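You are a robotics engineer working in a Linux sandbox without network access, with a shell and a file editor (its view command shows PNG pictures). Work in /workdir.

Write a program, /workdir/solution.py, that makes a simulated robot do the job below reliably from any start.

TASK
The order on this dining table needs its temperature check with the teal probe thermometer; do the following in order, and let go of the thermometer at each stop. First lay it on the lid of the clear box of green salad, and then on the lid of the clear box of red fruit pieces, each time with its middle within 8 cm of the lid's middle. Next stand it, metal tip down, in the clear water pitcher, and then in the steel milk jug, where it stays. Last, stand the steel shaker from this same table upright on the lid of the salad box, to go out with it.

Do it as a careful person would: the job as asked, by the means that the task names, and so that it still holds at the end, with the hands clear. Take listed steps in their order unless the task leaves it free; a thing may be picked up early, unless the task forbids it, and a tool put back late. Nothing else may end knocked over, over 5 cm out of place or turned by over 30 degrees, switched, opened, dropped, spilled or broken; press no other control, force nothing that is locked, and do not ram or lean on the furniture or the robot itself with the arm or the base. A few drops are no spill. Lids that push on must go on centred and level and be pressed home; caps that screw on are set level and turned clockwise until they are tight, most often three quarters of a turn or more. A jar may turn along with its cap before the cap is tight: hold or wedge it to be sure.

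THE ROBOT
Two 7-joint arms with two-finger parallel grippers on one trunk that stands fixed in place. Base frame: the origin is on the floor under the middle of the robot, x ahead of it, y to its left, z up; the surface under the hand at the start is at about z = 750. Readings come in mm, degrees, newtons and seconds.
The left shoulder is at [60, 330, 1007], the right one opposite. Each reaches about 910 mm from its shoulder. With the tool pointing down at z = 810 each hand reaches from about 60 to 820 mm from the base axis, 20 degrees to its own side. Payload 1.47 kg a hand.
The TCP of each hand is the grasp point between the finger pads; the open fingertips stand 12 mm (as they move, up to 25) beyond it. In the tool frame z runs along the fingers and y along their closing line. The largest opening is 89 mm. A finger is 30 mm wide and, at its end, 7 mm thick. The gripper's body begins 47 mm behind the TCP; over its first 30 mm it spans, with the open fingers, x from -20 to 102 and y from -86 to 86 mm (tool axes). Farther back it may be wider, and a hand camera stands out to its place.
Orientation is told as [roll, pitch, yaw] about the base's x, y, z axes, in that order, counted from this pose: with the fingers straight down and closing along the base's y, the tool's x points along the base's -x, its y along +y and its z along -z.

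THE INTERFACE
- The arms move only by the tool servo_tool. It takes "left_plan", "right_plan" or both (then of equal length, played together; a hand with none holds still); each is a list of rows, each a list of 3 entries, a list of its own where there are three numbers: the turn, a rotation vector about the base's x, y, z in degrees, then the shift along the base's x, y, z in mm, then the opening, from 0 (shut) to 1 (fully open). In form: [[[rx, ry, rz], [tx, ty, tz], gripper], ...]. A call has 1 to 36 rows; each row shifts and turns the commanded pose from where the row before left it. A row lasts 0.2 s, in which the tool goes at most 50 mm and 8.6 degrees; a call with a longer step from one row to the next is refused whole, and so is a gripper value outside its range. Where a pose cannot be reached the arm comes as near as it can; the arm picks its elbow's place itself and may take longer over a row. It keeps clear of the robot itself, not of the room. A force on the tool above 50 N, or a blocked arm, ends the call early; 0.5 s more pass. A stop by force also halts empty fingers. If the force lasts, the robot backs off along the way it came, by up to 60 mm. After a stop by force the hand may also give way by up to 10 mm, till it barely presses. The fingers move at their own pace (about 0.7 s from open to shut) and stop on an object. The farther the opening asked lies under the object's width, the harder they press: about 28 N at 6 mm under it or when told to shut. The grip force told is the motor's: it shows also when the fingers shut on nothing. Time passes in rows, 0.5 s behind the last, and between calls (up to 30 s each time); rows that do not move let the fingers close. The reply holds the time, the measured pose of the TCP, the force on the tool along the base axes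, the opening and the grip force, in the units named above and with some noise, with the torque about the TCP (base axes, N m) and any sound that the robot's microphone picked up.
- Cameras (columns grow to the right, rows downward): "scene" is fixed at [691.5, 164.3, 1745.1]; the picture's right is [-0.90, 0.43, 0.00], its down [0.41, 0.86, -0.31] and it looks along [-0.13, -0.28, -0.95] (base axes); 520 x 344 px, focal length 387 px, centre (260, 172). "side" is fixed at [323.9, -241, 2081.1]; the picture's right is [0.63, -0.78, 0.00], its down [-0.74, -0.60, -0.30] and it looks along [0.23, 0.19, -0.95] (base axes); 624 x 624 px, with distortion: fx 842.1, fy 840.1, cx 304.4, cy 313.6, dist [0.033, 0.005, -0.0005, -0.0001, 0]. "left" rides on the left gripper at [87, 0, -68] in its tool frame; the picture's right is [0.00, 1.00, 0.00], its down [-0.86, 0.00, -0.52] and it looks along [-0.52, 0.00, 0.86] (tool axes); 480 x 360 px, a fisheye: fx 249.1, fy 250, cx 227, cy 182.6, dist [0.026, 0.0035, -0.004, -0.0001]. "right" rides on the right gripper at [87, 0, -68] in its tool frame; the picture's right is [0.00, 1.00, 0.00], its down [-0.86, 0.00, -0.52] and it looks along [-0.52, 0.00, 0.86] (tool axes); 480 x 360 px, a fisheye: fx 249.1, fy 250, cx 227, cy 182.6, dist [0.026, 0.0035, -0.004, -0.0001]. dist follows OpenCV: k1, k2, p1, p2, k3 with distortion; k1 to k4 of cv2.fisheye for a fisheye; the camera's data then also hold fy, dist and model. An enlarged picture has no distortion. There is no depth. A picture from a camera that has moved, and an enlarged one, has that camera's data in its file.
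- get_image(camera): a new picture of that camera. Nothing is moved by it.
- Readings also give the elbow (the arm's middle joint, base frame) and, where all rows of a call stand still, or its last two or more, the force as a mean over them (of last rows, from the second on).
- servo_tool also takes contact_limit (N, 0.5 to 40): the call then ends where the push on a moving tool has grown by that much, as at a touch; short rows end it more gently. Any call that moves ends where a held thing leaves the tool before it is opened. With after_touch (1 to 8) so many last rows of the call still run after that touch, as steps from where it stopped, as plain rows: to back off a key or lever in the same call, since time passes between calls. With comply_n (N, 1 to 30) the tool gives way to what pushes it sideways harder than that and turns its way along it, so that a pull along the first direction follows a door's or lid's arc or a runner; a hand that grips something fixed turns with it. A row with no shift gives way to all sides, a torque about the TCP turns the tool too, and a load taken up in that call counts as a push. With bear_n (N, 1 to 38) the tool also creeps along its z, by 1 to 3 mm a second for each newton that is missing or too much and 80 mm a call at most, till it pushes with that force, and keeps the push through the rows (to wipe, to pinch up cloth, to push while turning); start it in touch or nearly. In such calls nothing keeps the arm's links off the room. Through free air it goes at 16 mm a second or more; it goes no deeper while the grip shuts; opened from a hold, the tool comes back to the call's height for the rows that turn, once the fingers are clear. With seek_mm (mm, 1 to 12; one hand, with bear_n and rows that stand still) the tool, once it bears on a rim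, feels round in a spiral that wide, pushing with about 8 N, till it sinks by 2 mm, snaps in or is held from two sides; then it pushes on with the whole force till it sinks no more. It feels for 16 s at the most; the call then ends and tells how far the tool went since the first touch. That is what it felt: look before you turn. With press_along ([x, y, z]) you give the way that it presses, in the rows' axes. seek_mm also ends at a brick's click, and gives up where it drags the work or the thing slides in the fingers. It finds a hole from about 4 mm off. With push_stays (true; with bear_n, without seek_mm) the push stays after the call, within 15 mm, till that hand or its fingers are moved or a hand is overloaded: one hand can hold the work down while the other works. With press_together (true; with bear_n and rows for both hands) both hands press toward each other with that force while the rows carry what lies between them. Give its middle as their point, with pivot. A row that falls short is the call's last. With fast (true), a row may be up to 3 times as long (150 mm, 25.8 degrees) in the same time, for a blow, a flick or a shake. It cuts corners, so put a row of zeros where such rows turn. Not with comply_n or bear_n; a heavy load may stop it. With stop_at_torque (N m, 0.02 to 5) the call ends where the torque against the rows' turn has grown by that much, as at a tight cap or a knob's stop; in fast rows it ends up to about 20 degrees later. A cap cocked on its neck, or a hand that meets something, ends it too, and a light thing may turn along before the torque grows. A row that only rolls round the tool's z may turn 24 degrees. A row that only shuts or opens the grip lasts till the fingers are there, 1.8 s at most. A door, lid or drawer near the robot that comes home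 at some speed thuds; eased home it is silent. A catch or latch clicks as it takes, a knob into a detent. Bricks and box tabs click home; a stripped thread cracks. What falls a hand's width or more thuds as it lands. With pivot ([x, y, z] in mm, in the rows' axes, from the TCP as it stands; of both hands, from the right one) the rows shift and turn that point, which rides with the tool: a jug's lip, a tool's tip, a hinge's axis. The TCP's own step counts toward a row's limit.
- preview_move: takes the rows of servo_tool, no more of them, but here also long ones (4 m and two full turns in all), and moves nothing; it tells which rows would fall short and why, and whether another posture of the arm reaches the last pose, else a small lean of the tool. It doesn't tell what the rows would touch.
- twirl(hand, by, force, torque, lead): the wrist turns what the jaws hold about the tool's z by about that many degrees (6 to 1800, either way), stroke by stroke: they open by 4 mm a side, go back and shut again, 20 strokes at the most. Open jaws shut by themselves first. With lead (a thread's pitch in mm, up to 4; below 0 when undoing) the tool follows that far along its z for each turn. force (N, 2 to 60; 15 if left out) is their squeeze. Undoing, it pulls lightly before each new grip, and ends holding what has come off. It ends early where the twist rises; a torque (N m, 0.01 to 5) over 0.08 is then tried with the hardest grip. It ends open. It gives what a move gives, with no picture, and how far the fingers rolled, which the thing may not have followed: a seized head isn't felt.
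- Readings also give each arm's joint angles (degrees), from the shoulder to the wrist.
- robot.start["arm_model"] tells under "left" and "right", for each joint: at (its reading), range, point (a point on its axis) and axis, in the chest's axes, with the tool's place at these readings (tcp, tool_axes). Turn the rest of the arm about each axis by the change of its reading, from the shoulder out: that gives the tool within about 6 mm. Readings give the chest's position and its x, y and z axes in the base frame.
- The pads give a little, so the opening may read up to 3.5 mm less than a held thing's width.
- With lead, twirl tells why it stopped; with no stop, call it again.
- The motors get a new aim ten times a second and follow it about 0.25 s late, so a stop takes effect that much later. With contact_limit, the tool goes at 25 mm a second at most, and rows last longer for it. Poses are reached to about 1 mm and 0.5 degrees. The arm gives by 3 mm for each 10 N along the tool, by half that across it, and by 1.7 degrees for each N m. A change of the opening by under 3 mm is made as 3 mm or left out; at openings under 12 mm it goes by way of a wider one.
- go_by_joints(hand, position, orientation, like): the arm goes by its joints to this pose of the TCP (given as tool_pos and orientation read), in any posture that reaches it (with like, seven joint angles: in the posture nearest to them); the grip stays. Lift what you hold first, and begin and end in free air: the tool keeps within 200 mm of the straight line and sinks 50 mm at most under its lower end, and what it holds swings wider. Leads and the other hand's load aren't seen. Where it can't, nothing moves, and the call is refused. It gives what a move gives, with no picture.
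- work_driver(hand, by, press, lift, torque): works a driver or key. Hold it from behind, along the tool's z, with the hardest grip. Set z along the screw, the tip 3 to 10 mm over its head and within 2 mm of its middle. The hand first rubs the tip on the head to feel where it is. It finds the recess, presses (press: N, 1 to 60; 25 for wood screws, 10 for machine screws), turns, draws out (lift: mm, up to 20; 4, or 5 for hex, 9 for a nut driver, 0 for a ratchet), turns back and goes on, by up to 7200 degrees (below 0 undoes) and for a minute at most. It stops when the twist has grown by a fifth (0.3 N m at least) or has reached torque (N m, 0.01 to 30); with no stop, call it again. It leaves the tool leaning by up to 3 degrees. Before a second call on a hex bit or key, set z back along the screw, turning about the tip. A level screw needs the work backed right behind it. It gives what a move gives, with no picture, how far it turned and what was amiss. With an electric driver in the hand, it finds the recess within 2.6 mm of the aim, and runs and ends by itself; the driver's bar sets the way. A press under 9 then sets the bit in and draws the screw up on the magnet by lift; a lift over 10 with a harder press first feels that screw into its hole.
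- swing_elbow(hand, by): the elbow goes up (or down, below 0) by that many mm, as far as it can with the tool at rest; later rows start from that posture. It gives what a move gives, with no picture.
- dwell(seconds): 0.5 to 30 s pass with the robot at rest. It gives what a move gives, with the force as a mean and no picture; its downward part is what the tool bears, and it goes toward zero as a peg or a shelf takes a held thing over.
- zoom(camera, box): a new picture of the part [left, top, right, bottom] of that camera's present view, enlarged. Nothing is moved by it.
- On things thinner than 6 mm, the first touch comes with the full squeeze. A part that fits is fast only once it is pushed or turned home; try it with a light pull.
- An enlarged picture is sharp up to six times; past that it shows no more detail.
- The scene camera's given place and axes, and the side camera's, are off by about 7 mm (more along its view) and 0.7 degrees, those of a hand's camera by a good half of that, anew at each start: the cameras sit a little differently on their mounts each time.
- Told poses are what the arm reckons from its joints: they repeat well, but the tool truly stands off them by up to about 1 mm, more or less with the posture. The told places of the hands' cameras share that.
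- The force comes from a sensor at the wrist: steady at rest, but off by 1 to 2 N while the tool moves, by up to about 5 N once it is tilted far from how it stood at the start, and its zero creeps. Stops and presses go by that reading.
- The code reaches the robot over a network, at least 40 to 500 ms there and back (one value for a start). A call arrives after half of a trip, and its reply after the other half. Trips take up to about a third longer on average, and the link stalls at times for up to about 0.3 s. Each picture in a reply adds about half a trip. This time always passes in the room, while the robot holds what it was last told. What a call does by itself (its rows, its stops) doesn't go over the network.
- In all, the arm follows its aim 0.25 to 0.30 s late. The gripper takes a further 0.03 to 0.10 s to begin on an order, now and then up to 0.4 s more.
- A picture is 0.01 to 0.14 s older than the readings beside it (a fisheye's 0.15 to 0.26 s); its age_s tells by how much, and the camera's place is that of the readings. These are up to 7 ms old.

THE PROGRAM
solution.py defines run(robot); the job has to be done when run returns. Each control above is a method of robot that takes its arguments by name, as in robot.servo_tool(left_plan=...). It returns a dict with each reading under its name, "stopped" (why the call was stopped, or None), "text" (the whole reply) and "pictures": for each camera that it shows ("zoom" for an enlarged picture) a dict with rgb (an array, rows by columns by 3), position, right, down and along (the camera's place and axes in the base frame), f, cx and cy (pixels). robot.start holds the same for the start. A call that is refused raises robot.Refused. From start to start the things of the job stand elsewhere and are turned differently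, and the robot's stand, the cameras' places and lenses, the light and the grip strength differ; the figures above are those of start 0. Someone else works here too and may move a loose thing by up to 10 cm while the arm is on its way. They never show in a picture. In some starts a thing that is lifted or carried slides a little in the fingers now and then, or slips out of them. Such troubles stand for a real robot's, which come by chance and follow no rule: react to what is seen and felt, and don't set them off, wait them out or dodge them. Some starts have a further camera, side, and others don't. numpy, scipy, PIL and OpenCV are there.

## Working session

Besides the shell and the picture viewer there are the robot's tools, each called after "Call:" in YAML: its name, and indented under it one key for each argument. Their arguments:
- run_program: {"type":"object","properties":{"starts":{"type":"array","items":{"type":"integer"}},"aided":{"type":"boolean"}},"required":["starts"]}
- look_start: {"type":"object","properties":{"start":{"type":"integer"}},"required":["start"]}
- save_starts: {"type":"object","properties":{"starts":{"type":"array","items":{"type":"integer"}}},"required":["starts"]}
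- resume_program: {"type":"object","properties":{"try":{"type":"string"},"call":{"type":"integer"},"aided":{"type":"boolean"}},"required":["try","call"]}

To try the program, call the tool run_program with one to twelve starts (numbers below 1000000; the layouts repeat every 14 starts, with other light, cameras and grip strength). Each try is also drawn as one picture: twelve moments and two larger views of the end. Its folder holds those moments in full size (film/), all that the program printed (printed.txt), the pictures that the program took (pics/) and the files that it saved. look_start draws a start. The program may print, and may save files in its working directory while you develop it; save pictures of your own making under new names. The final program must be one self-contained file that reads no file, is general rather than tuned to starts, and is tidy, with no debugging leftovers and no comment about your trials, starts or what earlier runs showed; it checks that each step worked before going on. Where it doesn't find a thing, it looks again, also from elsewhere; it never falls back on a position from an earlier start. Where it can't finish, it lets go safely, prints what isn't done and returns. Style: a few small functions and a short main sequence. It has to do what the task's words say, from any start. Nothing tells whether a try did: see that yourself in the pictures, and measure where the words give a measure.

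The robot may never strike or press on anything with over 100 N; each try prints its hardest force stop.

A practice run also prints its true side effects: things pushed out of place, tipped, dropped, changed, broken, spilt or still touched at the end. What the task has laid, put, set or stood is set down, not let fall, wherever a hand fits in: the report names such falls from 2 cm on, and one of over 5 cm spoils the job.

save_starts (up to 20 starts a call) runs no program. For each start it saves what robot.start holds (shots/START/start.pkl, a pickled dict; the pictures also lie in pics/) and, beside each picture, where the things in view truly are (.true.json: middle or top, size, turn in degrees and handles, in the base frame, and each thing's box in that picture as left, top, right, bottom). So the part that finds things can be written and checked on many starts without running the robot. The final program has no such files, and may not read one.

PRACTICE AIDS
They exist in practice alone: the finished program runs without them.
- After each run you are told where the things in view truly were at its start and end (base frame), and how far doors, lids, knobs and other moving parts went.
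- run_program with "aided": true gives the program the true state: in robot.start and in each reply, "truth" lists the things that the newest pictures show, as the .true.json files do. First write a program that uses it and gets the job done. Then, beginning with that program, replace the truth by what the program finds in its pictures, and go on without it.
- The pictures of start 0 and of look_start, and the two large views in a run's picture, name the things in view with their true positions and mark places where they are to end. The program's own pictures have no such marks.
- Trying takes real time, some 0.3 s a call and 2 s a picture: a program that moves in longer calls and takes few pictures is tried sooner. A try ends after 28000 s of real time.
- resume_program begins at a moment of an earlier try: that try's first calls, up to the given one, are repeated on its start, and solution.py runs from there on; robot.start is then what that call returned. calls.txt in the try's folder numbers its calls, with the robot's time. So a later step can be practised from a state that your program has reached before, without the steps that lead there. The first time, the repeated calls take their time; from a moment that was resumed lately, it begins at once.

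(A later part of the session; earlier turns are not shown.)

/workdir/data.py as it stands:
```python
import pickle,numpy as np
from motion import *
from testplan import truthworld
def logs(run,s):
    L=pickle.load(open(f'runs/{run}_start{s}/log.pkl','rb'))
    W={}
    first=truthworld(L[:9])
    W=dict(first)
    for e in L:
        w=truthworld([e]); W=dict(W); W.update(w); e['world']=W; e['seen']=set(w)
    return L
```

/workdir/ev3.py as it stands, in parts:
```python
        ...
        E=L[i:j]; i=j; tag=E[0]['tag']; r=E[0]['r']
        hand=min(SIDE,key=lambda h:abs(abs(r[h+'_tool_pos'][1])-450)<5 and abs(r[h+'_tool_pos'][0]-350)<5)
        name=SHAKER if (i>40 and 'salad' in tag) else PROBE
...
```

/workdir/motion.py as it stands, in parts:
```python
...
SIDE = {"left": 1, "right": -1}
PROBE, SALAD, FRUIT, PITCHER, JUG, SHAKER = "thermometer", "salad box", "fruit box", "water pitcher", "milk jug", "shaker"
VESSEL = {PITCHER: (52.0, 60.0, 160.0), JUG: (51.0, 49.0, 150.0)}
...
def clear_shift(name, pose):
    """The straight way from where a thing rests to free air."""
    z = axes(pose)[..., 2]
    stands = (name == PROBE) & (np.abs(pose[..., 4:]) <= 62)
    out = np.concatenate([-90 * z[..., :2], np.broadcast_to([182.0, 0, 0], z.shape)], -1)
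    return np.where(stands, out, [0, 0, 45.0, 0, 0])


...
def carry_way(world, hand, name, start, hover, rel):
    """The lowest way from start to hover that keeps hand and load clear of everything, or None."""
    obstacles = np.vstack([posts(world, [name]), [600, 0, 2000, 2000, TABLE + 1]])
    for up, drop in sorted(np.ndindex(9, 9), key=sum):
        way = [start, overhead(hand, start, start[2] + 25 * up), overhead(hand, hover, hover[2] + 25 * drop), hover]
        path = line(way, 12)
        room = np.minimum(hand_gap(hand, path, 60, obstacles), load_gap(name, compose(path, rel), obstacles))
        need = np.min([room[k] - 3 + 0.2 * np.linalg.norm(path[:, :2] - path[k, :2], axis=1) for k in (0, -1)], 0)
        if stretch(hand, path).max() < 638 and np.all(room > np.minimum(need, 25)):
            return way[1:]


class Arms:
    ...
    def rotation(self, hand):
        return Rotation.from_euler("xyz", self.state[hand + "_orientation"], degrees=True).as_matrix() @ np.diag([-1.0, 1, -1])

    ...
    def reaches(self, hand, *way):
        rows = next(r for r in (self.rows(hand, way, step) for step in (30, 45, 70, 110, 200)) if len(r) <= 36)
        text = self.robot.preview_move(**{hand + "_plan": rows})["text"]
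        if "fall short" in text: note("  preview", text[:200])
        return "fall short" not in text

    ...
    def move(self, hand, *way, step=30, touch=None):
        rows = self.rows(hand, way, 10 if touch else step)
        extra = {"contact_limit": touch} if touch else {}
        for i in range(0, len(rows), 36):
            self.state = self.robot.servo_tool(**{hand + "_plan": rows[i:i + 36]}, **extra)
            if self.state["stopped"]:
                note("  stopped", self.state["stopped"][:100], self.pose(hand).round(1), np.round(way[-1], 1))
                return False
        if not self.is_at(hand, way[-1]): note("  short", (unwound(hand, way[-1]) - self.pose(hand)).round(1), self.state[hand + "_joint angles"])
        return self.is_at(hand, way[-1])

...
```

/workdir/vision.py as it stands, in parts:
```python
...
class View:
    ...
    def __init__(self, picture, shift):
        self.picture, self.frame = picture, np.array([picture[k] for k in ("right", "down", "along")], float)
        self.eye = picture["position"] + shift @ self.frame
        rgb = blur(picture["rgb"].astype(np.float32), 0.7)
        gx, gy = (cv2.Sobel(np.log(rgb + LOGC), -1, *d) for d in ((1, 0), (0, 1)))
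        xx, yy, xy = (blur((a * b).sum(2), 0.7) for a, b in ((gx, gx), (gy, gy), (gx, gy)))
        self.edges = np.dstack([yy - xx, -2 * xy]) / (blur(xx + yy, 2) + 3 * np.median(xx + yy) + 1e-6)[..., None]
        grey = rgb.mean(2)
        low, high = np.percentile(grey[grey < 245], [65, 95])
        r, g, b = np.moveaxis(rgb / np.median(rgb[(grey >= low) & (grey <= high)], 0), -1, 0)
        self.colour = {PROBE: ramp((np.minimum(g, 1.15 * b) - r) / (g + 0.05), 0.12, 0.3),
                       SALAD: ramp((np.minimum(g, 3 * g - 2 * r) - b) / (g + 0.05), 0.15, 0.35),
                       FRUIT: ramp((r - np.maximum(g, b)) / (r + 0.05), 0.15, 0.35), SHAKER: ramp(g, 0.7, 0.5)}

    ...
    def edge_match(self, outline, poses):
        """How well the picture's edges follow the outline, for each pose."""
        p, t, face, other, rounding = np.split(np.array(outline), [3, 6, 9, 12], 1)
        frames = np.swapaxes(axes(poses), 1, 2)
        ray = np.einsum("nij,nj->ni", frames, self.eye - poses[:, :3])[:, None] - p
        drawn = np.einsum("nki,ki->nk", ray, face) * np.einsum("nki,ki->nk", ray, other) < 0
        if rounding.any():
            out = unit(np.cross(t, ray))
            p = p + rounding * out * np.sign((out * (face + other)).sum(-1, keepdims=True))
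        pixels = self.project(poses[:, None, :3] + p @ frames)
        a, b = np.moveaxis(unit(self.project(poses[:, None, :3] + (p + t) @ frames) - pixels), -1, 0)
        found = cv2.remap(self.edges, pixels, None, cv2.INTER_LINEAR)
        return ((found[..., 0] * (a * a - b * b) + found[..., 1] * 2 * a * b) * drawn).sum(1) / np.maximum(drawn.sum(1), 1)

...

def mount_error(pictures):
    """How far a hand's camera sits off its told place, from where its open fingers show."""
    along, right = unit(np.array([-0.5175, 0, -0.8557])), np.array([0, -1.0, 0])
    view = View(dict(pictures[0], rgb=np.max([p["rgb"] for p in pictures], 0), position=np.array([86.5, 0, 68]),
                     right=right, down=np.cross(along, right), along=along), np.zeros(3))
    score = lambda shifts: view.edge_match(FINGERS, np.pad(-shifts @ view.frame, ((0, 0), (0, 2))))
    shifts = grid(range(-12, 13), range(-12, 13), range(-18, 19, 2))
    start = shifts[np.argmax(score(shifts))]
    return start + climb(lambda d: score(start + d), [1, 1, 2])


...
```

```bash
cd /workdir; cat > main.py <<'E'
"""Temperature check of a table order: lay and stand the thermometer at four stops, then set the shaker on the salad.

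A pose is (x, y, z, azimuth, tilt) in mm and degrees: its z axis leans by tilt from straight down toward the azimuth,
and its y axis stays level. The z axis runs along a hand's fingers, from the thermometer's grip to its tip, and down
through all other things. Their origins are the middle of the grip, of the shaker's cap, of a lid and of a rim.
"""
import cv2
import numpy as np
from scipy.spatial.transform import Rotation

PROBE, SHAKER, SALAD, FRUIT = "thermometer", "shaker", "salad box", "fruit box"
PITCHER, JUG, ASIDE = "water pitcher", "milk jug", "table"
STEPS = [(PROBE, SALAD), (PROBE, FRUIT), (PROBE, PITCHER), (PROBE, JUG), (SHAKER, SALAD)]

TABLE, LID = 750.0, 810.0
VESSEL = {PITCHER: (52.0, 60.0, 160.0), JUG: (51.0, 49.0, 150.0)}  # radius of foot, radius of rim, height
TIP = 180.0  # from the middle of the thermometer's grip to its tip
REST = {PROBE: 10.0, SHAKER: 109.0}  # height of the origin over what the thing rests on
OPEN = {PROBE: 54.0, SHAKER: 88.9}
HELD = {PROBE: (17.0, 37.0), SHAKER: (55.0, 69.0)}
LOAD = {PROBE: np.array([(0, 0, z, 17) for z in (-40, -15, 15, 40)] + [(0, 0, z, 4) for z in range(70, 181, 22)], float),
        SHAKER: np.array([(0, 0, 0, 33), (0, 0, 45, 33), (0, 0, 80, 40)], float)}  # as balls: x, y, z, radius

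SIDE = {"left": 1, "right": -1}
REACH = 636.0  # from shoulder to wrist
STATION = (350, 450, 1120, -50, 62)  # hand poses are the left hand's; the right one mirrors them
LOOKOUTS = [[(400, 200, 1160, 0, 25), (650, 170, 1130, 0, 33), STATION],
            [(480, 320, 1150, -25, 35), (720, 260, 1110, -15, 40), (350, 150, 1170, 0, 15), STATION]]


class Trouble(Exception):
    """The job can't go on."""


# ---------------------------------------------------------------- poses

def unit(v):
    return v / (np.linalg.norm(v, axis=-1, keepdims=True) + 1e-9)


def grid(*ranges):
    return np.stack(np.meshgrid(*ranges, indexing="ij"), -1).reshape(-1, len(ranges)).astype(float)


def heading(degrees):
    return np.stack([np.cos(np.radians(degrees)), np.sin(np.radians(degrees))], -1)


def wrap(degrees, middle=0.0):
    return (degrees - middle + 180) % 360 - 180 + middle


def apart(a, b):
    return np.linalg.norm(a[..., :2] - b[..., :2], axis=-1)


def axes(pose):
    (c, s), (ct, st) = (np.moveaxis(heading(pose[..., k]), -1, 0) for k in (3, 4))
    return np.stack([np.stack(v, -1) for v in ((ct * c, ct * s, st), (s, -c, 0 * c), (st * c, st * s, -ct))], -1)


def place_points(pose, local):
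    return pose[..., None, :3] + local @ np.swapaxes(axes(pose), -1, -2)


def compose(pose, offset):
    offset = np.asarray(offset, float)
    return np.concatenate([pose[..., :3] + (axes(pose) @ offset[..., :3, None])[..., 0], pose[..., 3:] + offset[..., 3:]], -1)


def along(pose, distance):
    return compose(pose, [0, 0, distance, 0, 0])


def raised(pose, height):
    return pose + [0, 0, height, 0, 0]


def relative(pose, other):
    return np.array([*(other - pose)[:3] @ axes(pose), *(other - pose)[3:]])


def holding(thing, hold):
    """The pose of a hand that has the thing at the offset hold."""
    return compose(thing - [0, 0, 0, *hold[3:]], [*-hold[:3], 0, 0])


def flipped(pose):
    """The same pose, rolled half a turn about its z axis."""
    return pose * [1, 1, 1, 1, -1] + [0, 0, 0, 180, 0]


def line(way, step):
    """Poses along the way, at most step mm and step / 4 degrees apart."""
    poses = [way[0]]
    for a, b in zip(way, way[1:]):
        length = max(np.linalg.norm((b - a)[:3]), 4 * np.linalg.norm((b - a)[3:]))
        poses += list(np.linspace(a, b, int(length / step) + 2)[1:])
    return np.array(poses)


def stands(pose):
    return np.abs(pose[..., 4]) < 55


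# ---------------------------------------------------------------- seeing

def edge(a, b, count, face=(0, 0, 1), other=(0, 0, -1), rounding=0.0):
    """Rows of an outline: a point, its direction, the normals of the two faces that meet there, and their rounding."""
    a, b = np.array(a, float), np.array(b, float)
    return [[*(a + (b - a) * (i + 0.5) / count), *unit(b - a), *face, *other, rounding] for i in range(count)]


def polyline(corners, count):
    return [row for a, b in zip(corners, corners[1:]) for row in edge(a, b, count)]


def ring(radius, depth, end=0):
    """A circle that shows all round, or with end = -1 or 1 the upper or lower edge of a solid cylinder."""
    return [[radius * c, radius * s, depth, -s, c, 0, *((c, s, 0, 0, 0, end) if end else (0, 0, 1, 0, 0, -1)), 0]
            for c, s in heading(np.arange(0, 360, 15))]


def rod(a, b, radius, count):
    across = np.array([0, 1.0, 0])
    up = np.cross(unit(np.subtract(b, a)), across)
    return [row for i, j in grid([-1, 1], [-1, 1]) for row in edge(a, b, count, i * across, j * up, radius)]


def block(half, rounding, counts):
    half, e = np.subtract(half, rounding), np.eye(3)
    faces = [(k, i * e[k - 1], j * e[k - 2]) for k in range(3) for i, j in grid([-1, 1], [-1, 1])]
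    return [row for k, a, b in faces for row in edge((a + b - e[k]) * half, (a + b + e[k]) * half, counts[k], a, b, rounding)]


def disc(radius, depth):
    return np.array(ring(radius, depth))[::2, :3]


FINGER = np.array([(15, 52.8, -22), (15, 51.8, 0), (15, 51.8, 11.8), (15, 44.6, 11.8), (-14, 44.5, 11.6), (-14, 44.5, -25)])
FINGERS = polyline(FINGER, 6) + polyline(FINGER * [1, -1, 1], 6)
STEM = rod((0, 0, 58), (0, 0, 176), 2, 8)
HANDLE = rod((62, 0, 19), (95, 0, 23), 8, 5) + rod((103.5, 0, 50), (103.5, 0, 100), 7.5, 4)
SQUARE = polyline([(53, 53, 7), (-53, 53, 7), (-53, -53, 7), (53, -53, 7), (53, 53, 7)], 8)
CONTENTS = grid([-27, 0, 27], [-27, 0, 27], [30])
OUTLINE = {SALAD: SQUARE, FRUIT: SQUARE, SHAKER: ring(30.6, -14, -1) + ring(29.5, 6, 1),
           PITCHER: ring(59, 11) + ring(58, 24) + ring(51, 101), JUG: ring(45.5, 3),
           PROBE: block((8.6, 15, 54.3), 5.5, (2, 4, 6)) + rod((0, 0, 58), (0, 0, 176), 2, 3)}
# The points that show a thing's colour, then a colour and the points that should not show that one.
COLOURED = {SALAD: (CONTENTS, SALAD, disc(85, 30)), FRUIT: (CONTENTS, SALAD, CONTENTS),
            SHAKER: (disc(23, -10), SHAKER, disc(42, -10)),
            PROBE: (grid([0], [-9, 9], np.linspace(-48, 48, 6)), PROBE, grid([0], [-26, 26], [-40, 0, 40]))}
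SURE = {SALAD: 0.55, FRUIT: 0.55, SHAKER: 0.9, PITCHER: 1.7, JUG: 1.7, PROBE: 0.9}  # least evidence for a find


def blur(image, sigma):
    return cv2.GaussianBlur(image, (0, 0), sigma)


def ramp(value, low, high):
    return np.clip((value - low) / (high - low), 0, 1).astype(np.float32)


class View:
    """A picture with its camera, the directions of its edges and maps of the things' colours."""

    def __init__(self, picture, shift=np.zeros(3)):
        self.picture, self.frame = picture, np.array([picture[k] for k in ("right", "down", "along")], float)
        self.eye = picture["position"] + shift @ self.frame
        rgb = blur(picture["rgb"].astype(np.float32), 0.7)
        gx, gy = (cv2.Sobel(np.log(rgb + 25), -1, *order) for order in ((1, 0), (0, 1)))
        xx, yy, xy = (blur((a * b).sum(2), 0.7) for a, b in ((gx, gx), (gy, gy), (gx, gy)))
        self.edges = np.dstack([yy - xx, -2 * xy]) / (blur(xx + yy, 2) + 3 * np.median(xx + yy) + 1e-6)[..., None]
        grey = rgb.mean(2)
        low, high = np.percentile(grey[grey < 245], [65, 95])
        r, g, b = np.moveaxis(rgb / np.median(rgb[(grey >= low) & (grey <= high)], 0), -1, 0)
        self.colours = {PROBE: ramp((np.minimum(g, 1.15 * b) - r) / (g + 0.05), 0.12, 0.3),
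                        SALAD: ramp((np.minimum(g, 3 * g - 2 * r) - b) / (g + 0.05), 0.15, 0.35),
                        FRUIT: ramp((r - np.maximum(g, b)) / (r + 0.05), 0.15, 0.35), SHAKER: ramp(g, 0.7, 0.5)}

    def project(self, points):
        x, y, z = np.moveaxis(((points - self.eye) @ self.frame.T).astype(np.float32), -1, 0)
        p, r = self.picture, np.hypot(x, y) + 1e-6
        fisheye = p.get("model") == "fisheye"
        angle = np.arctan2(r, z) if fisheye else r / np.maximum(z, 1)
        terms = list(p.get("dist", []))[:4 if fisheye else 2]
        scale = angle * np.polyval(np.float32(terms[::-1] + [1]), angle * angle) / r
        return np.stack([p["cx"] + p["f"] * scale * x, p["cy"] + p.get("fy", p["f"]) * scale * y], -1).astype(np.float32)

    def edge_match(self, outline, poses):
        """How well the picture's edges follow the outline, for each of the poses."""
        points, runs, face, other, rounding = np.split(np.array(outline), [3, 6, 9, 12], 1)
        rays = np.einsum("nji,nj->ni", axes(poses), self.eye - poses[:, :3])[:, None] - points
        shown = np.einsum("nki,ki->nk", rays, face) * np.einsum("nki,ki->nk", rays, other) < 0
        if rounding.any():
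            out = unit(np.cross(runs, rays))
            points = points + rounding * out * np.sign((out * (face + other)).sum(-1, keepdims=True))
        pixels = self.project(place_points(poses, points))
        a, b = np.moveaxis(unit(self.project(place_points(poses, points + runs)) - pixels), -1, 0)
        edges = cv2.remap(self.edges, pixels, None, cv2.INTER_LINEAR)
        return ((edges[..., 0] * (a * a - b * b) + edges[..., 1] * 2 * a * b) * shown).sum(1) / np.maximum(shown.sum(1), 1)

    def colour_match(self, name, poses):
        inside, unlike, outside = COLOURED[name]
        share, wrong = (cv2.remap(self.colours[c], self.project(place_points(poses, points)), None, cv2.INTER_LINEAR).mean(1)
                        for c, points in ((name, inside), (unlike, outside)))
        return np.maximum(share - 0.8 * wrong, 0)

    def match(self, name, poses):
        edges = self.edge_match(OUTLINE[name], poses)
        return self.colour_match(name, poses) * (edges + 0.25) if name in COLOURED else edges


def total(views, measure, what, poses):
    """A measure of the poses, summed over the views."""
    poses = np.atleast_2d(poses)
    return np.concatenate([sum(measure(v, what, poses[i:i + 2000]) for v in views) for i in range(0, len(poses), 2000)])


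def climb(score, spread, rounds=14, count=200):
    """The offset with the best score, found by drawing ever closer samples."""
    random = np.random.default_rng(0)
    mean, steps = np.zeros(len(spread)), np.diag(spread)
    for _ in range(rounds):
        tries = mean + random.standard_normal((count, len(steps))) @ steps
        best = tries[np.argsort(-score(tries))[:count // 10]]
        mean, steps = best.mean(0), (best - mean) / np.sqrt(len(best))
    return mean


def camera_shift(view, score, step):
    """How far a camera sits off its told place. score rates shifts of what it sees."""
    rate = lambda shifts: score(np.pad(-shifts @ view.frame, ((0, 0), (0, 2))))
    shifts = step * grid(range(-13, 14), range(-13, 14), range(-18, 19, 2))
    start = shifts[np.argmax(rate(shifts))]
    return start + climb(lambda d: rate(start + d), [step, step, 2 * step])


def hand_camera_shift(pictures):
    """From the open fingers, which stay dark in the brightest of several pictures. The hand stands at pose zero."""
    ahead, right = unit(np.array([-0.5175, 0, -0.8557])), np.array([0, -1.0, 0])
    view = View(dict(pictures[0], rgb=np.max([p["rgb"] for p in pictures], 0), position=np.array([86.5, 0, 68]),
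                     right=right, down=np.cross(ahead, right), along=ahead))
    return camera_shift(view, lambda moves: view.edge_match(FINGERS, moves), 1.0)


def scene_camera_shift(picture, world):
    view = View(picture)
    return camera_shift(view, lambda moves: sum(view.match(name, at + moves) for name, at in world.items()), 3.5)


def guesses(name, world, span):
    """The poses in which a thing might rest: anywhere on the table, or within span of where it was."""
    step = 5 if name in (PITCHER, JUG, SHAKER) else 10
    xs, ys = range(230, 1020, step), range(-470, 471, step)
    if name == PROBE:
        poses = np.vstack([grid(xs, ys, [TABLE + 10, TABLE + 40, LID + 10], range(0, 180, 20), [90])] +
                          [spots(PROBE, v, world[v], 3)[:36] for v in VESSEL if v in world])
    elif name == SHAKER:
        poses = grid(xs, ys, [TABLE + REST[name], LID + REST[name]], [0], [0])
    else:
        poses = grid(xs, ys, *(([TABLE + VESSEL[name][2]], [0]) if name in VESSEL else ([LID], [0, 30, 60])), [0])
        for other in set(world) - {name, PROBE, SHAKER}:
            poses = poses[apart(poses, world[other]) > 90]
    return poses[apart(poses, world[name]) < span] if span else poses


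def refine(views, name, pose, spread):
    return compose(pose, climb(lambda d: total(views, View.match, name, compose(pose, d)), spread))


def fit(views, name, guess):
    """The pose near the guess that suits the views best."""
    if name in VESSEL:
        turned = refine(views, name, guess, [3, 3, 0, 0, 0]) + grid([0], [0], [0], range(0, 360, 2), [0])
        return turned[np.argmax(total(views, View.edge_match, HANDLE, turned))]
    if name != PROBE:
        return refine(views, name, guess, [6, 6, 0, 0 if name == SHAKER else 15, 0])
    if stands(guess):
        return refine(views, name, refine(views, name, guess, [4, 6, 4, 8, 2]), [2, 2, 2, 2, 2])
    flat = refine(views, name, guess, [0, 5, 6, 10, 0])
    ends = np.array([flat, flat + [0, 0, 0, 180, 0]])
    flat = refine(views, name, ends[np.argmax(total(views, View.edge_match, STEM, ends))], [0, 2, 2, 2, 0])
    leaning = refine(views, name, flat, [8, 2, 4, 2, 10])
    level, tilted = total(views, View.match, name, [flat, leaning])
    supported = min(abs(flat[2] - REST[name] - z) for z in (TABLE, LID)) < 1
    return flat if supported and tilted < 1.3 * level else leaning


def find(views, name, world, span=None):
    """The pose of a thing, or None if the views don't show it for sure."""
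    poses, fits = guesses(name, world, span), []
    if name in COLOURED:
        colour = total(views, View.colour_match, name, poses)
        poses = poses[colour >= np.sort(colour)[-2000:][0]]
    scores = total(views, View.match, name, poses)
    for _ in range(3):
        guess = poses[np.argmax(scores)]
        scores[np.linalg.norm(poses[:, :3] - guess[:3], axis=1) < 25] = -1
        fits.append(fit(views, name, guess))
    scores = total(views, View.match, name, fits)
    return fits[np.argmax(scores)] if scores.max() > SURE[name] else None


# ---------------------------------------------------------------- planning

def fingertip(width):
    """How far the fingers reach past the grasp point at this opening."""
    return 25 - 13 * ((width - 15) / 74) ** 2


def hand_balls(width):
    t, y = fingertip(width), width / 2
    pair = [(x, y + 5, t - 6, 7) for x in (-9, 9)] + [(x, y + 7, t - z, 8) for x in (-8, 8) for z in (18, 32)]
    pair += [(0, y + 10, t - 46, 16), (0, 41 + 0.37 * width, t - 74, 13), (0, 27, -72, 28), (0, 22, -110, 35), (0, 15, -148, 40)]
    single = [(0, 0, -190, 45), (0, 0, -235, 48), (-45, 0, -103, 25), (95, 0, -84, 20), (62, 0, -108, 12)]
    return np.array(pair + [(x, -y, z, r) for x, y, z, r in pair] + single, float)


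def posts(world, skip):
    """The things as upright cones: x, y, radius at the foot, radius at the top, height of the top."""
    cones = []
    for name, at in world.items():
        if name in skip:
            continue
        if name in VESSEL:
            cones.append((*at[:2], 58 if name == JUG else VESSEL[name][0], VESSEL[name][1], at[2]))
            cones += [(*(at[:2] + d * heading(at[3])), 14, 14, at[2] - 8) for d in (75, 102)]
        elif name in LOAD:
            cones += [(*p[:2], r, r, p[2] + min(r, 22)) for p, r in zip(place_points(at, LOAD[name][:, :3]), LOAD[name][:, 3])]
        else:
            cones += [(*at[:2], 55, 55, LID)] + [(*(at[:2] + 56 * heading(at[3] + a)), 18, 18, LID) for a in (45, 135, 225, 315)]
    return np.array(cones)


def gap(points, radii, cones):
    """The least room between a set of balls and the cones."""
    x, y, foot, rim, top = cones.T
    p = points[..., None, :]
    out = np.hypot(p[..., 0] - x, p[..., 1] - y) - foot - (rim - foot) * np.clip((p[..., 2] - TABLE) / (top - TABLE), 0, 1)
    up = p[..., 2] - top
    distance = np.hypot(np.maximum(out, 0), np.maximum(up, 0)) + np.minimum(np.maximum(out, up), 0)
    return (distance.min(-1) - radii).min(-1)


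def hand_gap(hand, pose, width, cones):
    balls = hand_balls(width)
    return np.minimum(gap(place_points(pose, balls[:, :3]), balls[:, 3], cones), gap(wrist(hand, pose)[..., None, :], 58, cones))


def load_gap(name, pose, cones):
    return gap(place_points(pose, LOAD[name][:, :3]), LOAD[name][:, 3], cones)


def shoulder(hand):
    return np.array([60.0, 330.0 * SIDE[hand], 1007.0])


def bearing(hand, pose):
    out = pose[..., :2] - shoulder(hand)[:2]
    return np.degrees(np.arctan2(out[..., 1], out[..., 0]))


def unwound(hand, pose):
    """The pose with the azimuth that twists the wrist least."""
    return np.array([*pose[:3], wrap(pose[3], bearing(hand, pose)), pose[4]])


def mirrored(hand, pose):
    return np.array(pose, float) * [1, SIDE[hand], 1, SIDE[hand], 1]


def wrist(hand, pose):
    z, flange = axes(pose)[..., 2], along(pose, -247)[..., :3]
    out = flange - shoulder(hand)
    return flange - 76 * unit(out - z * (out * z).sum(-1, keepdims=True))


def stretch(hand, pose):
    return np.linalg.norm(wrist(hand, pose) - shoulder(hand), axis=-1)


def overhead(hand, pose, z):
    """The pose raised to z if it is lower, and drawn in as far as the arm's length asks."""
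    options = raised(pose, max(z - pose[2], 0)) - np.outer(np.arange(0, 400, 10), [*heading(bearing(hand, pose)), 0, 0, 0])
    return options[np.argmax(stretch(hand, options) <= max(REACH - 20, stretch(hand, pose) + 0.1))]


def merit(hand, pose, room):
    """How good a pose is for the arm, given the room around the hand; -inf where it won't do."""
    reach, twist, tilt = stretch(hand, pose), np.abs(wrap(pose[..., 3] - bearing(hand, pose))), pose[..., 4]
    score = (np.minimum(room, 40) + 2 * np.minimum(room, 15) - 0.6 * np.maximum(reach - 580, 0)
             - 0.2 * np.maximum(300 - reach, 0) - 0.0015 * twist ** 2 - 0.01 * (tilt - 15) ** 2)
    return np.where((room > 2) & (reach > 190) & (reach < REACH) & (twist < 160) & (tilt > -31) & (tilt < 61), score, -np.inf)


def grasps(name, at):
    """Ways to take a thing: its pose, rolled to suit the hand, the hand's pose, and a bonus."""
    if name == SHAKER:
        for yaw, tilt in grid(range(0, 360, 15), range(0, 61, 10)):
            yield np.array([*at[:3], yaw, 0]), along(np.array([*at[:3], yaw, tilt]), -2), 0
        return
    for thing in (at, flipped(at)):
        if stands(at):
            for turn in range(-30, 31, 10):
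                yield thing, along(compose(thing, [0, 0, -38, 0, turn]), -12), -0.2 * abs(turn)
            continue
        for tilt, offset in grid(range(-10, 51, 5), [-38, -25, -10, 10, 25, 40, 48]):
            (c, s), spot = heading(tilt), along(thing, offset)
            rise = fingertip(32) * c + 15 * abs(s) - 7
            back = 0.5 * (rise - 3) * s / c * heading(thing[3])
            yield thing, np.array([*(spot[:2] - back), spot[2] + rise, thing[3], tilt]), -0.1 * abs(offset - 5)


def spots(name, target, at, margin=18):
    """The poses in which a thing can be left at the target. In a vessel the tip keeps a margin from the wall."""
    poses = at * [1, 1, 1, 0, 0] + grid([0], [0], [REST[name]], range(0, 360, 10), [0])
    if name == SHAKER:
        return poses
    if target in VESSEL:
        foot, rim, height = VESSEL[target]
        span, rise = foot - margin + rim - 9, height - 6
        poses[:, :2] += (foot - margin) * heading(poses[:, 3])
        poses[:, 2], poses[:, 4] = TABLE + 5, np.degrees(np.arctan2(span, rise) - np.arcsin(10 / np.hypot(span, rise)))
    poses = along(poses, -TIP) if target in VESSEL else along(poses + [0, 0, 0, 0, 90], -20)
    return np.vstack([poses, flipped(poses)])


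def clear_shift(name, pose):
    """The straight way from where a thing rests to free air."""
    z = axes(pose)[..., 2]
    out = np.concatenate([-90 * z[..., :2], np.broadcast_to([182.0, 0, 0], z.shape)], -1)
    return np.where((name == PROBE) & stands(pose)[..., None], out, [0, 0, 45.0, 0, 0])


def approach(hand, grip):
    ready = along(grip, -90)
    return [overhead(hand, ready, 1000), ready, grip]


def free_spot(world, name):
    """The most open place on the table between the other things."""
    others = np.array([at for n, at in world.items() if n != name])
    places = np.random.default_rng(0).dirichlet(np.full(len(others), 0.6), 500) @ others * [1, 1, 0, 0, 0] + [0, 0, TABLE, 0, 0]
    return places[np.argmax(gap(places[:, None, :3], 0, posts(world, [name])))]


def placings(world, hand, name, target, hold):
    """The spots at the target, with their scores for a hand that has the thing at the offset hold."""
    goals = spots(name, target, free_spot(world, name) if target == ASIDE else world[target])
    ends, cones = holding(goals, hold), posts(world, [name] if target in VESSEL else [name, target])
    room = np.min([hand_gap(hand, p, OPEN[name], cones) for p in (ends, along(ends, -60))], 0)
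    score = merit(hand, ends, np.minimum(room, load_gap(name, goals, posts(world, [name, target])) + 10))
    score[stretch(hand, ends + clear_shift(name, goals)) > REACH] = -np.inf
    ahead = np.where(goals[:, 4:] < 0, flipped(goals), goals)
    if target in VESSEL:  # lean it so that the grip stands over the middle of the table
        inward = np.mean(list(world.values()), 0)[:2] - world[target][:2]
        score += 15 * (goals[:, 4] > 0) - 0.04 * heading(ahead[:, 3]) @ inward
    elif name == PROBE and target != SALAD:  # lay it so that it can next be taken by its end and stood up
        near, again = "left" if world[PITCHER][1] > 0 else "right", compose(ahead, [21, 0, -47, 0, -45])
        score += 0.7 * np.maximum(merit(near, again, hand_gap(near, again, OPEN[name], cones)), -50)
    return goals, score


def plans(world, name, target):
    """The grasps from which the thing can be put at the target, best first: hand, hand's pose, hold."""
    at, found = world[name], []
    cones = posts(world, [name] + [n for n in (SALAD, FRUIT) if apart(world[n], at) < 70 and at[2] > LID])
    for hand in SIDE:
        for thing, grip, bonus in grasps(name, at):
            hold, grip = relative(grip, thing), unwound(hand, grip)
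            way = line(approach(hand, grip) + [grip + clear_shift(name, thing)], 30)
            score = bonus + merit(hand, grip, hand_gap(hand, way, OPEN[name], cones).min())
            if np.isfinite(score) and stretch(hand, way).max() < REACH:
                found.append((score + placings(world, hand, name, target, hold)[1].max(), hand, grip, hold))
    return [plan[1:] for plan in sorted(found, key=lambda plan: -plan[0]) if np.isfinite(plan[0])]


def carry_way(world, hand, name, hold, start, hover):
    """The lowest way from start to hover that keeps hand and load clear of everything, or None."""
    cones = np.vstack([posts(world, [name]), [600, 0, 2000, 2000, TABLE + 1]])
    for up, down in sorted(np.ndindex(9, 9), key=sum):
        way = [start, overhead(hand, start, start[2] + 25 * up), overhead(hand, hover, hover[2] + 25 * down), hover]
        path = line(way, 12)
        room = np.minimum(hand_gap(hand, path, 60, cones), load_gap(name, compose(path, hold), cones))
        need = np.min([room[k] - 3 + 0.2 * apart(path, path[k]) for k in (0, -1)], 0)
        if stretch(hand, path).max() < REACH + 2 and np.all(room > np.minimum(need, 25)):
            return way[1:]
    return None


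def is_placed(world, name, target):
    at, place = world[name], world[target]
    if target in VESSEL:
        return stands(at) and apart(along(at, TIP), place) < 65 and along(at, TIP)[2] < TABLE + 25
    level = abs(at[2] - LID - REST[name]) < 8 and abs(at[4] - (90 if name == PROBE else 0)) < 10
    return level and (apart(along(at, 62.5), place) < 65 if name == PROBE else apart(at, place) < 25)


# ---------------------------------------------------------------- moving

class Rig:
    """The robot's arms and cameras, in terms of poses and views."""

    def __init__(self, robot):
        self.robot, self.state = robot, robot.start
        self.opening = {hand: 1.0 for hand in SIDE}
        self.shifts = {}

    def picture(self, camera):
        return self.robot.get_image(camera=camera)["pictures"][camera]

    def look(self):
        return [View(self.picture(camera), shift) for camera, shift in self.shifts.items()]

    def rotation(self, hand):
        return Rotation.from_euler("xyz", self.state[hand + "_orientation"], degrees=True).as_matrix() * [-1, 1, -1]

    def pose(self, hand):
        r = self.rotation(hand)
        yaw = np.degrees(np.arctan2(r[0, 1], -r[1, 1]))
        tilt = np.degrees(np.arctan2(r[:2, 2] @ heading(yaw), -r[2, 2]))
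        return unwound(hand, np.array([*self.state[hand + "_tool_pos"], yaw, tilt]))

    def is_at(self, hand, pose, slack=4):
        return np.abs(unwound(hand, pose) - self.pose(hand)).max() < slack

    def holds(self, hand, name):
        return HELD[name][0] < self.state[hand + "_width"] < HELD[name][1]

    def rows(self, hand, way, step):
        path = line([self.pose(hand)] + [unwound(hand, pose) for pose in way], step)
        frames = np.array([self.rotation(hand), *axes(path[1:])])
        turns = Rotation.from_matrix(frames[1:] @ np.swapaxes(frames[:-1], 1, 2)).as_rotvec(degrees=True)
        return [[turn.tolist(), shift.tolist(), self.opening[hand]] for turn, shift in zip(turns, np.diff(path[:, :3], axis=0))]

    def reaches(self, hand, *way):
        rows = next(r for r in (self.rows(hand, way, step) for step in (30, 45, 70, 110, 200)) if len(r) <= 36)
        return "fall short" not in self.robot.preview_move(**{hand + "_plan": rows})["text"]

    def move(self, hand, *way, step=25, touch=None):
        """Go along the way, with touch only till the push grows by that many newtons. Tells whether the hand arrived."""
        rows = self.rows(hand, way, min(step, 10) if touch else step)
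        for i in range(0, len(rows), 36):
            self.state = self.robot.servo_tool(**{hand + "_plan": rows[i:i + 36]}, **({"contact_limit": touch} if touch else {}))
            if self.state["stopped"]:
                return False
        return self.is_at(hand, way[-1])

    def attempt(self, control, **arguments):
        try:
            self.state = control(**arguments)
        except self.robot.Refused:
            return False
        return True

    def fly(self, hand, pose):
        """Bring an empty hand to the pose, high over everything and in the arm's plain posture."""
        now, high = self.pose(hand), unwound(hand, overhead(hand, pose, 1100))
        if self.is_at(hand, pose):
            return True
        if now[2] < 1070:
            self.move(hand, overhead(hand, now, 1000), overhead(hand, now, 1100))
        side = float(bearing(hand, high))
        angles = Rotation.from_matrix(axes(high) * [-1, 1, -1]).as_euler("xyz", degrees=True)
        self.attempt(self.robot.go_by_joints, hand=hand, position=high[:3].tolist(), orientation=angles.tolist(),
                     like=[-SIDE[hand] * side, 0, 0, 100, 0, 60, side - float(high[3])])
        return self.is_at(hand, pose) or self.reaches(hand, high, pose) and self.move(hand, high, pose)

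    def park(self, hand):
        self.fly(hand, mirrored(hand, STATION))

    def raise_elbow(self, hand):
        return self.attempt(self.robot.swing_elbow, hand=hand, by=250)

    def jaws(self, hand, width):
        self.opening[hand] = min(width / 88.9, 1.0)
        self.state = self.robot.servo_tool(**{hand + "_plan": [[[0, 0, 0], [0, 0, 0], self.opening[hand]]]})

    def back_off(self, hand):
        self.move(hand, along(self.pose(hand), -90), touch=8)

    def let_go(self, hand, name):
        self.jaws(hand, OPEN[name])
        self.back_off(hand)


# ---------------------------------------------------------------- the job

def survey(rig, world, wanted):
    """Look over the table and note where the things are; look again from elsewhere if a wanted one doesn't show."""
    for lookouts in LOOKOUTS:
        pictures = {hand: [] for hand in SIDE}
        for pose in lookouts:
            for hand in SIDE:
                rig.fly(hand, mirrored(hand, pose))
            for hand in SIDE:
                pictures[hand].append(rig.picture(hand))
        rig.shifts = rig.shifts or {hand: hand_camera_shift(pictures[hand]) for hand in SIDE}
        views = [View(picture, rig.shifts[hand]) for hand in SIDE for picture in pictures[hand]]
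        for name in OUTLINE:
            at = find(views, name, world)
            if at is not None:
                world[name], wanted = at, wanted - {name}
        if not wanted:
            rig.shifts["scene"] = scene_camera_shift(rig.picture("scene"), world)
            return
    raise Trouble("I can't find the " + " and the ".join(sorted(wanted)))


def seek(rig, world, name):
    """Find a thing anew: from where the hands are, or else by a survey."""
    at = find(rig.look(), name, world, 250)
    if at is None:
        survey(rig, world, {name})
    else:
        world[name] = at


def go_to_grasp(rig, world, name, target, spent):
    """Bring a hand over the thing for the best grasp that is within reach and unlike the spent ones."""
    for hand, grip, hold in plans(world, name, target):
        if len(spent) > 30 or any(hand == h and np.abs(grip - g).max() < 9 for h, g in spent):
            continue
        rig.park("left" if hand == "right" else "right")
        above, ready, _ = approach(hand, grip)
        lifted = grip + clear_shift(name, world[name])
        if (rig.is_at(hand, ready, 25) or rig.fly(hand, above)) and rig.reaches(hand, ready, grip, lifted):
            return hand, grip, hold
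        spent.append((hand, grip))
    return None


def pick_up(rig, world, hand, name, grip, hold):
    """Take the thing, looking on the way whether it is still there. Tells whether the hand has it."""
    rig.jaws(hand, OPEN[name])
    if not rig.move(hand, along(grip, -90), touch=6):
        rig.back_off(hand)
        return False
    planned, seen = compose(grip, hold), find(rig.look(), name, world, 150)
    if seen is None or np.linalg.norm((seen - planned)[:3]) > 12:
        return False
    world[name], seen = seen, flipped(seen) if planned[4] < 0 else seen.copy()
    seen[3] = planned[3] if name == SHAKER else wrap(seen[3], planned[3])
    if np.abs(seen - planned)[3:].max() > 10:
        return False
    grip = holding(seen, hold)
    if rig.move(hand, along(grip, -60), grip, touch=5) and is_still_at(View(rig.picture(hand), rig.shifts[hand]), name, seen):
        rig.jaws(hand, 0)
        if rig.holds(hand, name):
            rig.move(hand, grip + clear_shift(name, seen), step=15)
            return True
    rig.let_go(hand, name)
    return False


def is_still_at(view, name, at):
    offset = climb(lambda d: view.edge_match(OUTLINE[name], compose(at, d)), [2, 2, 2, 0, 0])
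    now = compose(at, offset)[None]
    return np.linalg.norm(offset) < 8 and view.edge_match(OUTLINE[name], now)[0] > 0.6 and view.colour_match(name, now)[0] > 0.15


def carry(rig, world, hand, name, hold, goals):
    """Carry the thing to just over the first of the goals that the arm can reach, and return that goal."""
    for goal in goals:
        end = unwound(hand, holding(goal, hold))
        way = carry_way(world, hand, name, hold, rig.pose(hand), end + clear_shift(name, goal))
        if way and (rig.reaches(hand, *way, end) or rig.raise_elbow(hand) and rig.reaches(hand, *way, end)):
            return goal if rig.holds(hand, name) and rig.move(hand, *way) else None
    return None


def lower(rig, hand, name, hold, goal):
    """Lower the thing till it touches. Tells whether that was at the goal; if not, it is lifted again."""
    end = holding(goal, hold)
    hover = end + clear_shift(name, goal)
    if rig.move(hand, hover, end + 9 * unit(hover - end), touch=4):
        rig.move(hand, end, raised(end, -12), step=1.5, touch=3)
    landed = bool(rig.state["stopped"]) and rig.pose(hand)[2] < end[2] + 15
    if not landed:
        rig.move(hand, hover, touch=15)
    return landed


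def has_moved(views, world, target):
    """Whether the target shows clearly in another place, which is then noted."""
    at = find(views, target, world, 130)
    if at is None or apart(at, world[target]) < 12:
        return False
    new, old = total(views, View.match, target, [at, fit(views, target, world[target])])
    if new > 2 * old:
        world[target] = at
    return new > 2 * old


def put_down(rig, world, hand, name, target, hold):
    """Set the held thing down at the target, or failing that where it was. Tells whether it was left at the target."""
    missed = []
    for back in (False, False, False, False, True, True):
        goals, scores = placings(world, hand, name, target, hold)
        goals = [goals[k] for k in np.argsort(-scores) if np.isfinite(scores[k])]
        goals = [g for g in goals if all(abs(wrap(g[3] - m[3])) > 25 for m in missed)][:12:2]
        goal = carry(rig, world, hand, name, hold, [rig.taken_from] if back else goals)
        if goal is not None and (back or target == ASIDE or not has_moved(rig.look(), world, target)):
            if lower(rig, hand, name, hold, goal) and rig.holds(hand, name):
                world[name] = flipped(goal) if goal[4] < 0 else goal
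                rig.let_go(hand, name)
                return not back
            missed.append(goal)
        rig.state = rig.robot.dwell(seconds=1.5)
        if not rig.holds(hand, name):
            rig.let_go(hand, name)
            return False
    rig.move(hand, raised(rig.pose(hand), -400), touch=4)
    rig.let_go(hand, name)
    return False


def transfer(rig, world, name, target):
    """Put a thing at the target. If no grasp leads there, it is first laid aside in a better way."""
    spent = []
    for _ in range(10):
        for stop in (target, ASIDE):
            plan = go_to_grasp(rig, world, name, stop, spent)
            if plan:
                break
        else:
            raise Trouble(f"I can't get hold of the {name} where it is")
        hand, grip, hold = plan
        rig.taken_from = compose(grip, hold)
        put = pick_up(rig, world, hand, name, grip, hold) and put_down(rig, world, hand, name, stop, hold)
        seek(rig, world, name)
        if put and is_placed(world, name, target):
            return
        spent.append((hand, grip))
    raise Trouble(f"the {name} doesn't stay at the {target}")


def run(robot):
    rig, world, left = Rig(robot), {}, list(STEPS)
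    try:
        survey(rig, world, set(OUTLINE))
        while left:
            transfer(rig, world, *left[0])
            left.pop(0)
    except (Trouble, robot.Refused) as trouble:
        print(f"Stopped: {trouble}. Not done: " + ", ".join(f"{name} to {target}" for name, target in left))
    for hand in SIDE:
        rig.park(hand)
E
cat > dbg.py <<'E'


# ---- debug tail
import pickle as _pk, time as _tm
_N = open("notes.txt", "w"); _LOG = []; _TRUE = {}; _RIG = []
def _note(*a): print(*a, file=_N, flush=True)
def _r(v): return None if v is None else np.round(np.asarray(v, float), 1).tolist()
def _truth(ts):
    for t in ts or []:
        if "centre" not in t: continue
        n = {"probe thermometer": PROBE, "oregano shaker": SHAKER}.get(t["name"], t["name"]); c = np.array(t["centre"], float)
        if n == PROBE:
            d = unit(c - t["handles"][0]); _TRUE[n] = np.array([*(c - 62.5 * d), np.degrees(np.arctan2(d[1], d[0])), np.degrees(np.arccos(-d[2]))])
        elif n == SHAKER: _TRUE[n] = np.array([c[0], c[1], c[2] + 44, 0, t.get("tilt", 0)])
        elif n in VESSEL:
            d = unit(np.array(t["handles"][0][:2]) - c[:2]); _TRUE[n] = np.array([*(c[:2] - 29 * d), c[2] + VESSEL[n][2] / 2, np.degrees(np.arctan2(d[1], d[0])), 0])
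        elif n in (SALAD, FRUIT): _TRUE[n] = np.array([c[0], c[1], LID, t["yaw"], 0])
def _picture(self, camera):
    q = self.robot.get_image(camera=camera); _truth(q.get("truth")); p = q["pictures"][camera]; p["id"] = len(_LOG)
    _LOG.append(dict(cam=camera, pic=p, truth=q.get("truth"), true=dict(_TRUE), poses={h: self.pose(h) for h in SIDE}, clock=self.state["clock"])); _RIG[:] = [self]
    return p
Rig.picture = _picture
_CALLS = []
def _wrap(name, show):
    f = globals()[name]
    def g(*a):
        t = _tm.time(); pre = show(a, None, True); out = f(*a); s = show(a, out, False)
        if s: _note(s, "(%.1fs)" % (_tm.time() - t))
        return out
    globals()[name] = g
def _sfind(a, out, pre):
    if pre: return
    views, name = a[:2]; _CALLS.append(dict(f="find", ids=[v.picture.get("id") for v in views], name=name, world=dict(a[2]), span=a[3:] and a[3], out=out))
    s = "    find %s %s %s" % (name, [v.picture.get("id") for v in views], _r(out))
    if out is not None:
        s += " ev %s" % np.round([float(v.match(name, out[None])[0]) for v in views], 2).tolist()
        if name in _TRUE:
            d = out - _TRUE[name]; d[3] = 0 if name == SHAKER else (d[3] + 45) % 90 - 45 if name in (SALAD, FRUIT) else wrap(d[3]); s += " err %s%s" % (_r(d), " BAD" * int(np.abs(d).max() > 8))
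    return s
_wrap("find", _sfind)
_wrap("go_to_grasp", lambda a, o, pre: None if pre else "%s -> %s: %s t=%.0f" % (a[2], a[3], o and (o[0], _r(o[1]), _r(o[2])), a[0].state["clock"]))
_wrap("pick_up", lambda a, o, pre: None if pre else "  pick %s width %s" % (o, a[0].state[a[2] + "_width"]))
def _sstill(a, o, pre):
    if pre: return
    _CALLS.append(dict(f="still", ids=[a[0].picture.get("id")], name=a[1], at=a[2], out=o))
    return "    still %s [%s]" % (o, a[0].picture.get("id"))
_wrap("is_still_at", _sstill)
_wrap("carry", lambda a, o, pre: None if pre else "  carry %s width %s" % (_r(o), a[0].state[a[2] + "_width"]))
def _slower(a, o, pre):
    rig, hand, name, hold, goal = a
    if pre:
        _CALLS.append(dict(f="hover", ids=list(range(len(_LOG) - 3, len(_LOG))), name=name, hand=hand, hold=hold, pose=rig.pose(hand), goal=goal))
        if name in _TRUE and name == PROBE:
            h = rig.pose(hand); T = _TRUE[name] if abs(wrap(_TRUE[name][3] - h[3])) < 90 else flipped(_TRUE[name]); d = relative(h, T) - hold; d[3] = wrap(d[3]); _note("    true slide", _r(d))
        return
    return "  lower %s off %s" % (o, _r(rig.pose(hand) - unwound(hand, holding(goal, hold))))
_wrap("lower", _slower)
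_wrap("is_placed", lambda a, o, pre: None if pre else "  placed %s" % o)
_mv = Rig.move
def _move(self, hand, *way, **k):
    ok = _mv(self, hand, *way, **k)
    if not ok and k.get("step") != 1.5: _note("    move", hand, "short by", _r(unwound(hand, way[-1]) - self.pose(hand)), str(self.state["stopped"])[:110], self.state[hand + "_width"], "t", self.state["clock"])
    return ok
Rig.move = _move
_re = Rig.reaches
def _reaches(self, hand, *way):
    ok = _re(self, hand, *way)
    if not ok: _note("    no reach", hand, _r(way[-1]))
    return ok
Rig.reaches = _reaches
def _attempt(self, control, **k):
    try: self.state = control(**k)
    except self.robot.Refused as x:
        _note("    refused", k, str(x)[:160]); return False
    return True
Rig.attempt = _attempt
_run = run
def run(robot):
    try: _run(robot)
    finally: _pk.dump(dict(log=_LOG, calls=_CALLS, shifts=_RIG[0].shifts), open("log.pkl", "wb"))
E
cat > t3.py <<'E'
import pickle,time
from main import *
import data
for s in (0,3,5):
    L=data.logs('008',s); E=[e for e in L[:7] if e['cam']!='scene']; t=time.time()
    sh={c:hand_camera_shift([e['pic'] for e in E if e['cam']==c]) for c in SIDE}; print(sh,time.time()-t)
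    V=[View(e['pic'],sh[e['cam']]) for e in E]; w={}
    for n in OUTLINE:
        t=time.time(); w[n]=find(V,n,w); print(n,w[n].round(1),L[0]['world'][n].round(),round(time.time()-t,1))
    t=time.time(); print(scene_camera_shift(L[7]['pic'],w),time.time()-t)
    for name,target in STEPS+[(PROBE,ASIDE),(SHAKER,ASIDE)]:
        t=time.time(); P=plans(w,name,target)
        hand,grip,hold=P[0]; goals,sc=placings(w,hand,name,target,hold); goal=goals[np.argmax(sc)]; end=unwound(hand,holding(goal,hold))
        way=carry_way(w,hand,name,hold,grip+clear_shift(name,w[name]),end+clear_shift(name,goal))
        w[name]=flipped(goal) if goal[4]<0 else goal
        print('  ',target,len(P),hand,grip.round(),end.round(),goal.round(),way is not None,target!=ASIDE and is_placed(w,name,target),round(time.time()-t,1))
E
python3 t3.py
```

```text
{'left': array([-1.89212283, -0.65807338,  1.62979897]), 'right': array([-2.99947372, -6.14096738, -7.32918984])} 0.3736128807067871
salad box [861.8   5.8 810.   -2.    0. ] [868.  10.  90.] 1.1
fruit box [595.6   5.4 810.    3.6   0. ] [598.   7. -86.] 0.5
shaker [488.7 231.  859.    0.    0. ] [490. 230. 859.   0.   0.] 0.9
water pitcher [ 586.8 -298.5  910.   274.     0. ] [ 590. -300.  -90.] 1.9
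milk jug [ 803.8 -159.1  900.   218.     0. ] [ 808. -157. -143.] 0.7
thermometer [485.8 -72.3 760.  256.4  90. ] [ 489.  -73.  760. -104.   90.] 3.3
[ 6.51425955 -1.00399539 -1.1793272 ] 0.8289375305175781
   salad box 11 right [ 473. -126.  781.   76.   40.] [826.   6. 841.   0.  40.] [882.   6. 820. 360. -90.] True True 1.1
   fruit box 14 left [825.   6. 841.  -0.  45.] [589.  42. 841. -80.  45.] [599. -14. 820. 280. -90.] True True 0.4
   water pitcher 18 right [607. -58. 842. 100.  35.] [ 553. -270.  967.  -40.  -29.] [ 553. -270.  917.  320.   26.] True True 1.3
   milk jug 10 right [ 537. -256.  962.  -40.   26.] [ 746. -159.  966.   -0.   23.] [ 765. -159.  920.    0.   23.] True True 0.1
   salad box 58 right [488. 230. 860.  60.  50.] [860.   5. 920.  20.  50.] [862.   6. 919.  20.   0.] True True 0.8Traceback (most recent call last):
  File "/workdir/t3.py", line 13, in <module>
    hand,grip,hold=P[0]; goals,sc=placings(w,hand,name,target,hold); goal=goals[np.argmax(sc)]; end=unwound(hand,holding(goal,hold))
                   ~^^^
IndexError: list index out of range
```

```bash
cd /workdir; cat main.py dbg.py > solution.py; wc -l main.py
```

```text
749 main.py
```

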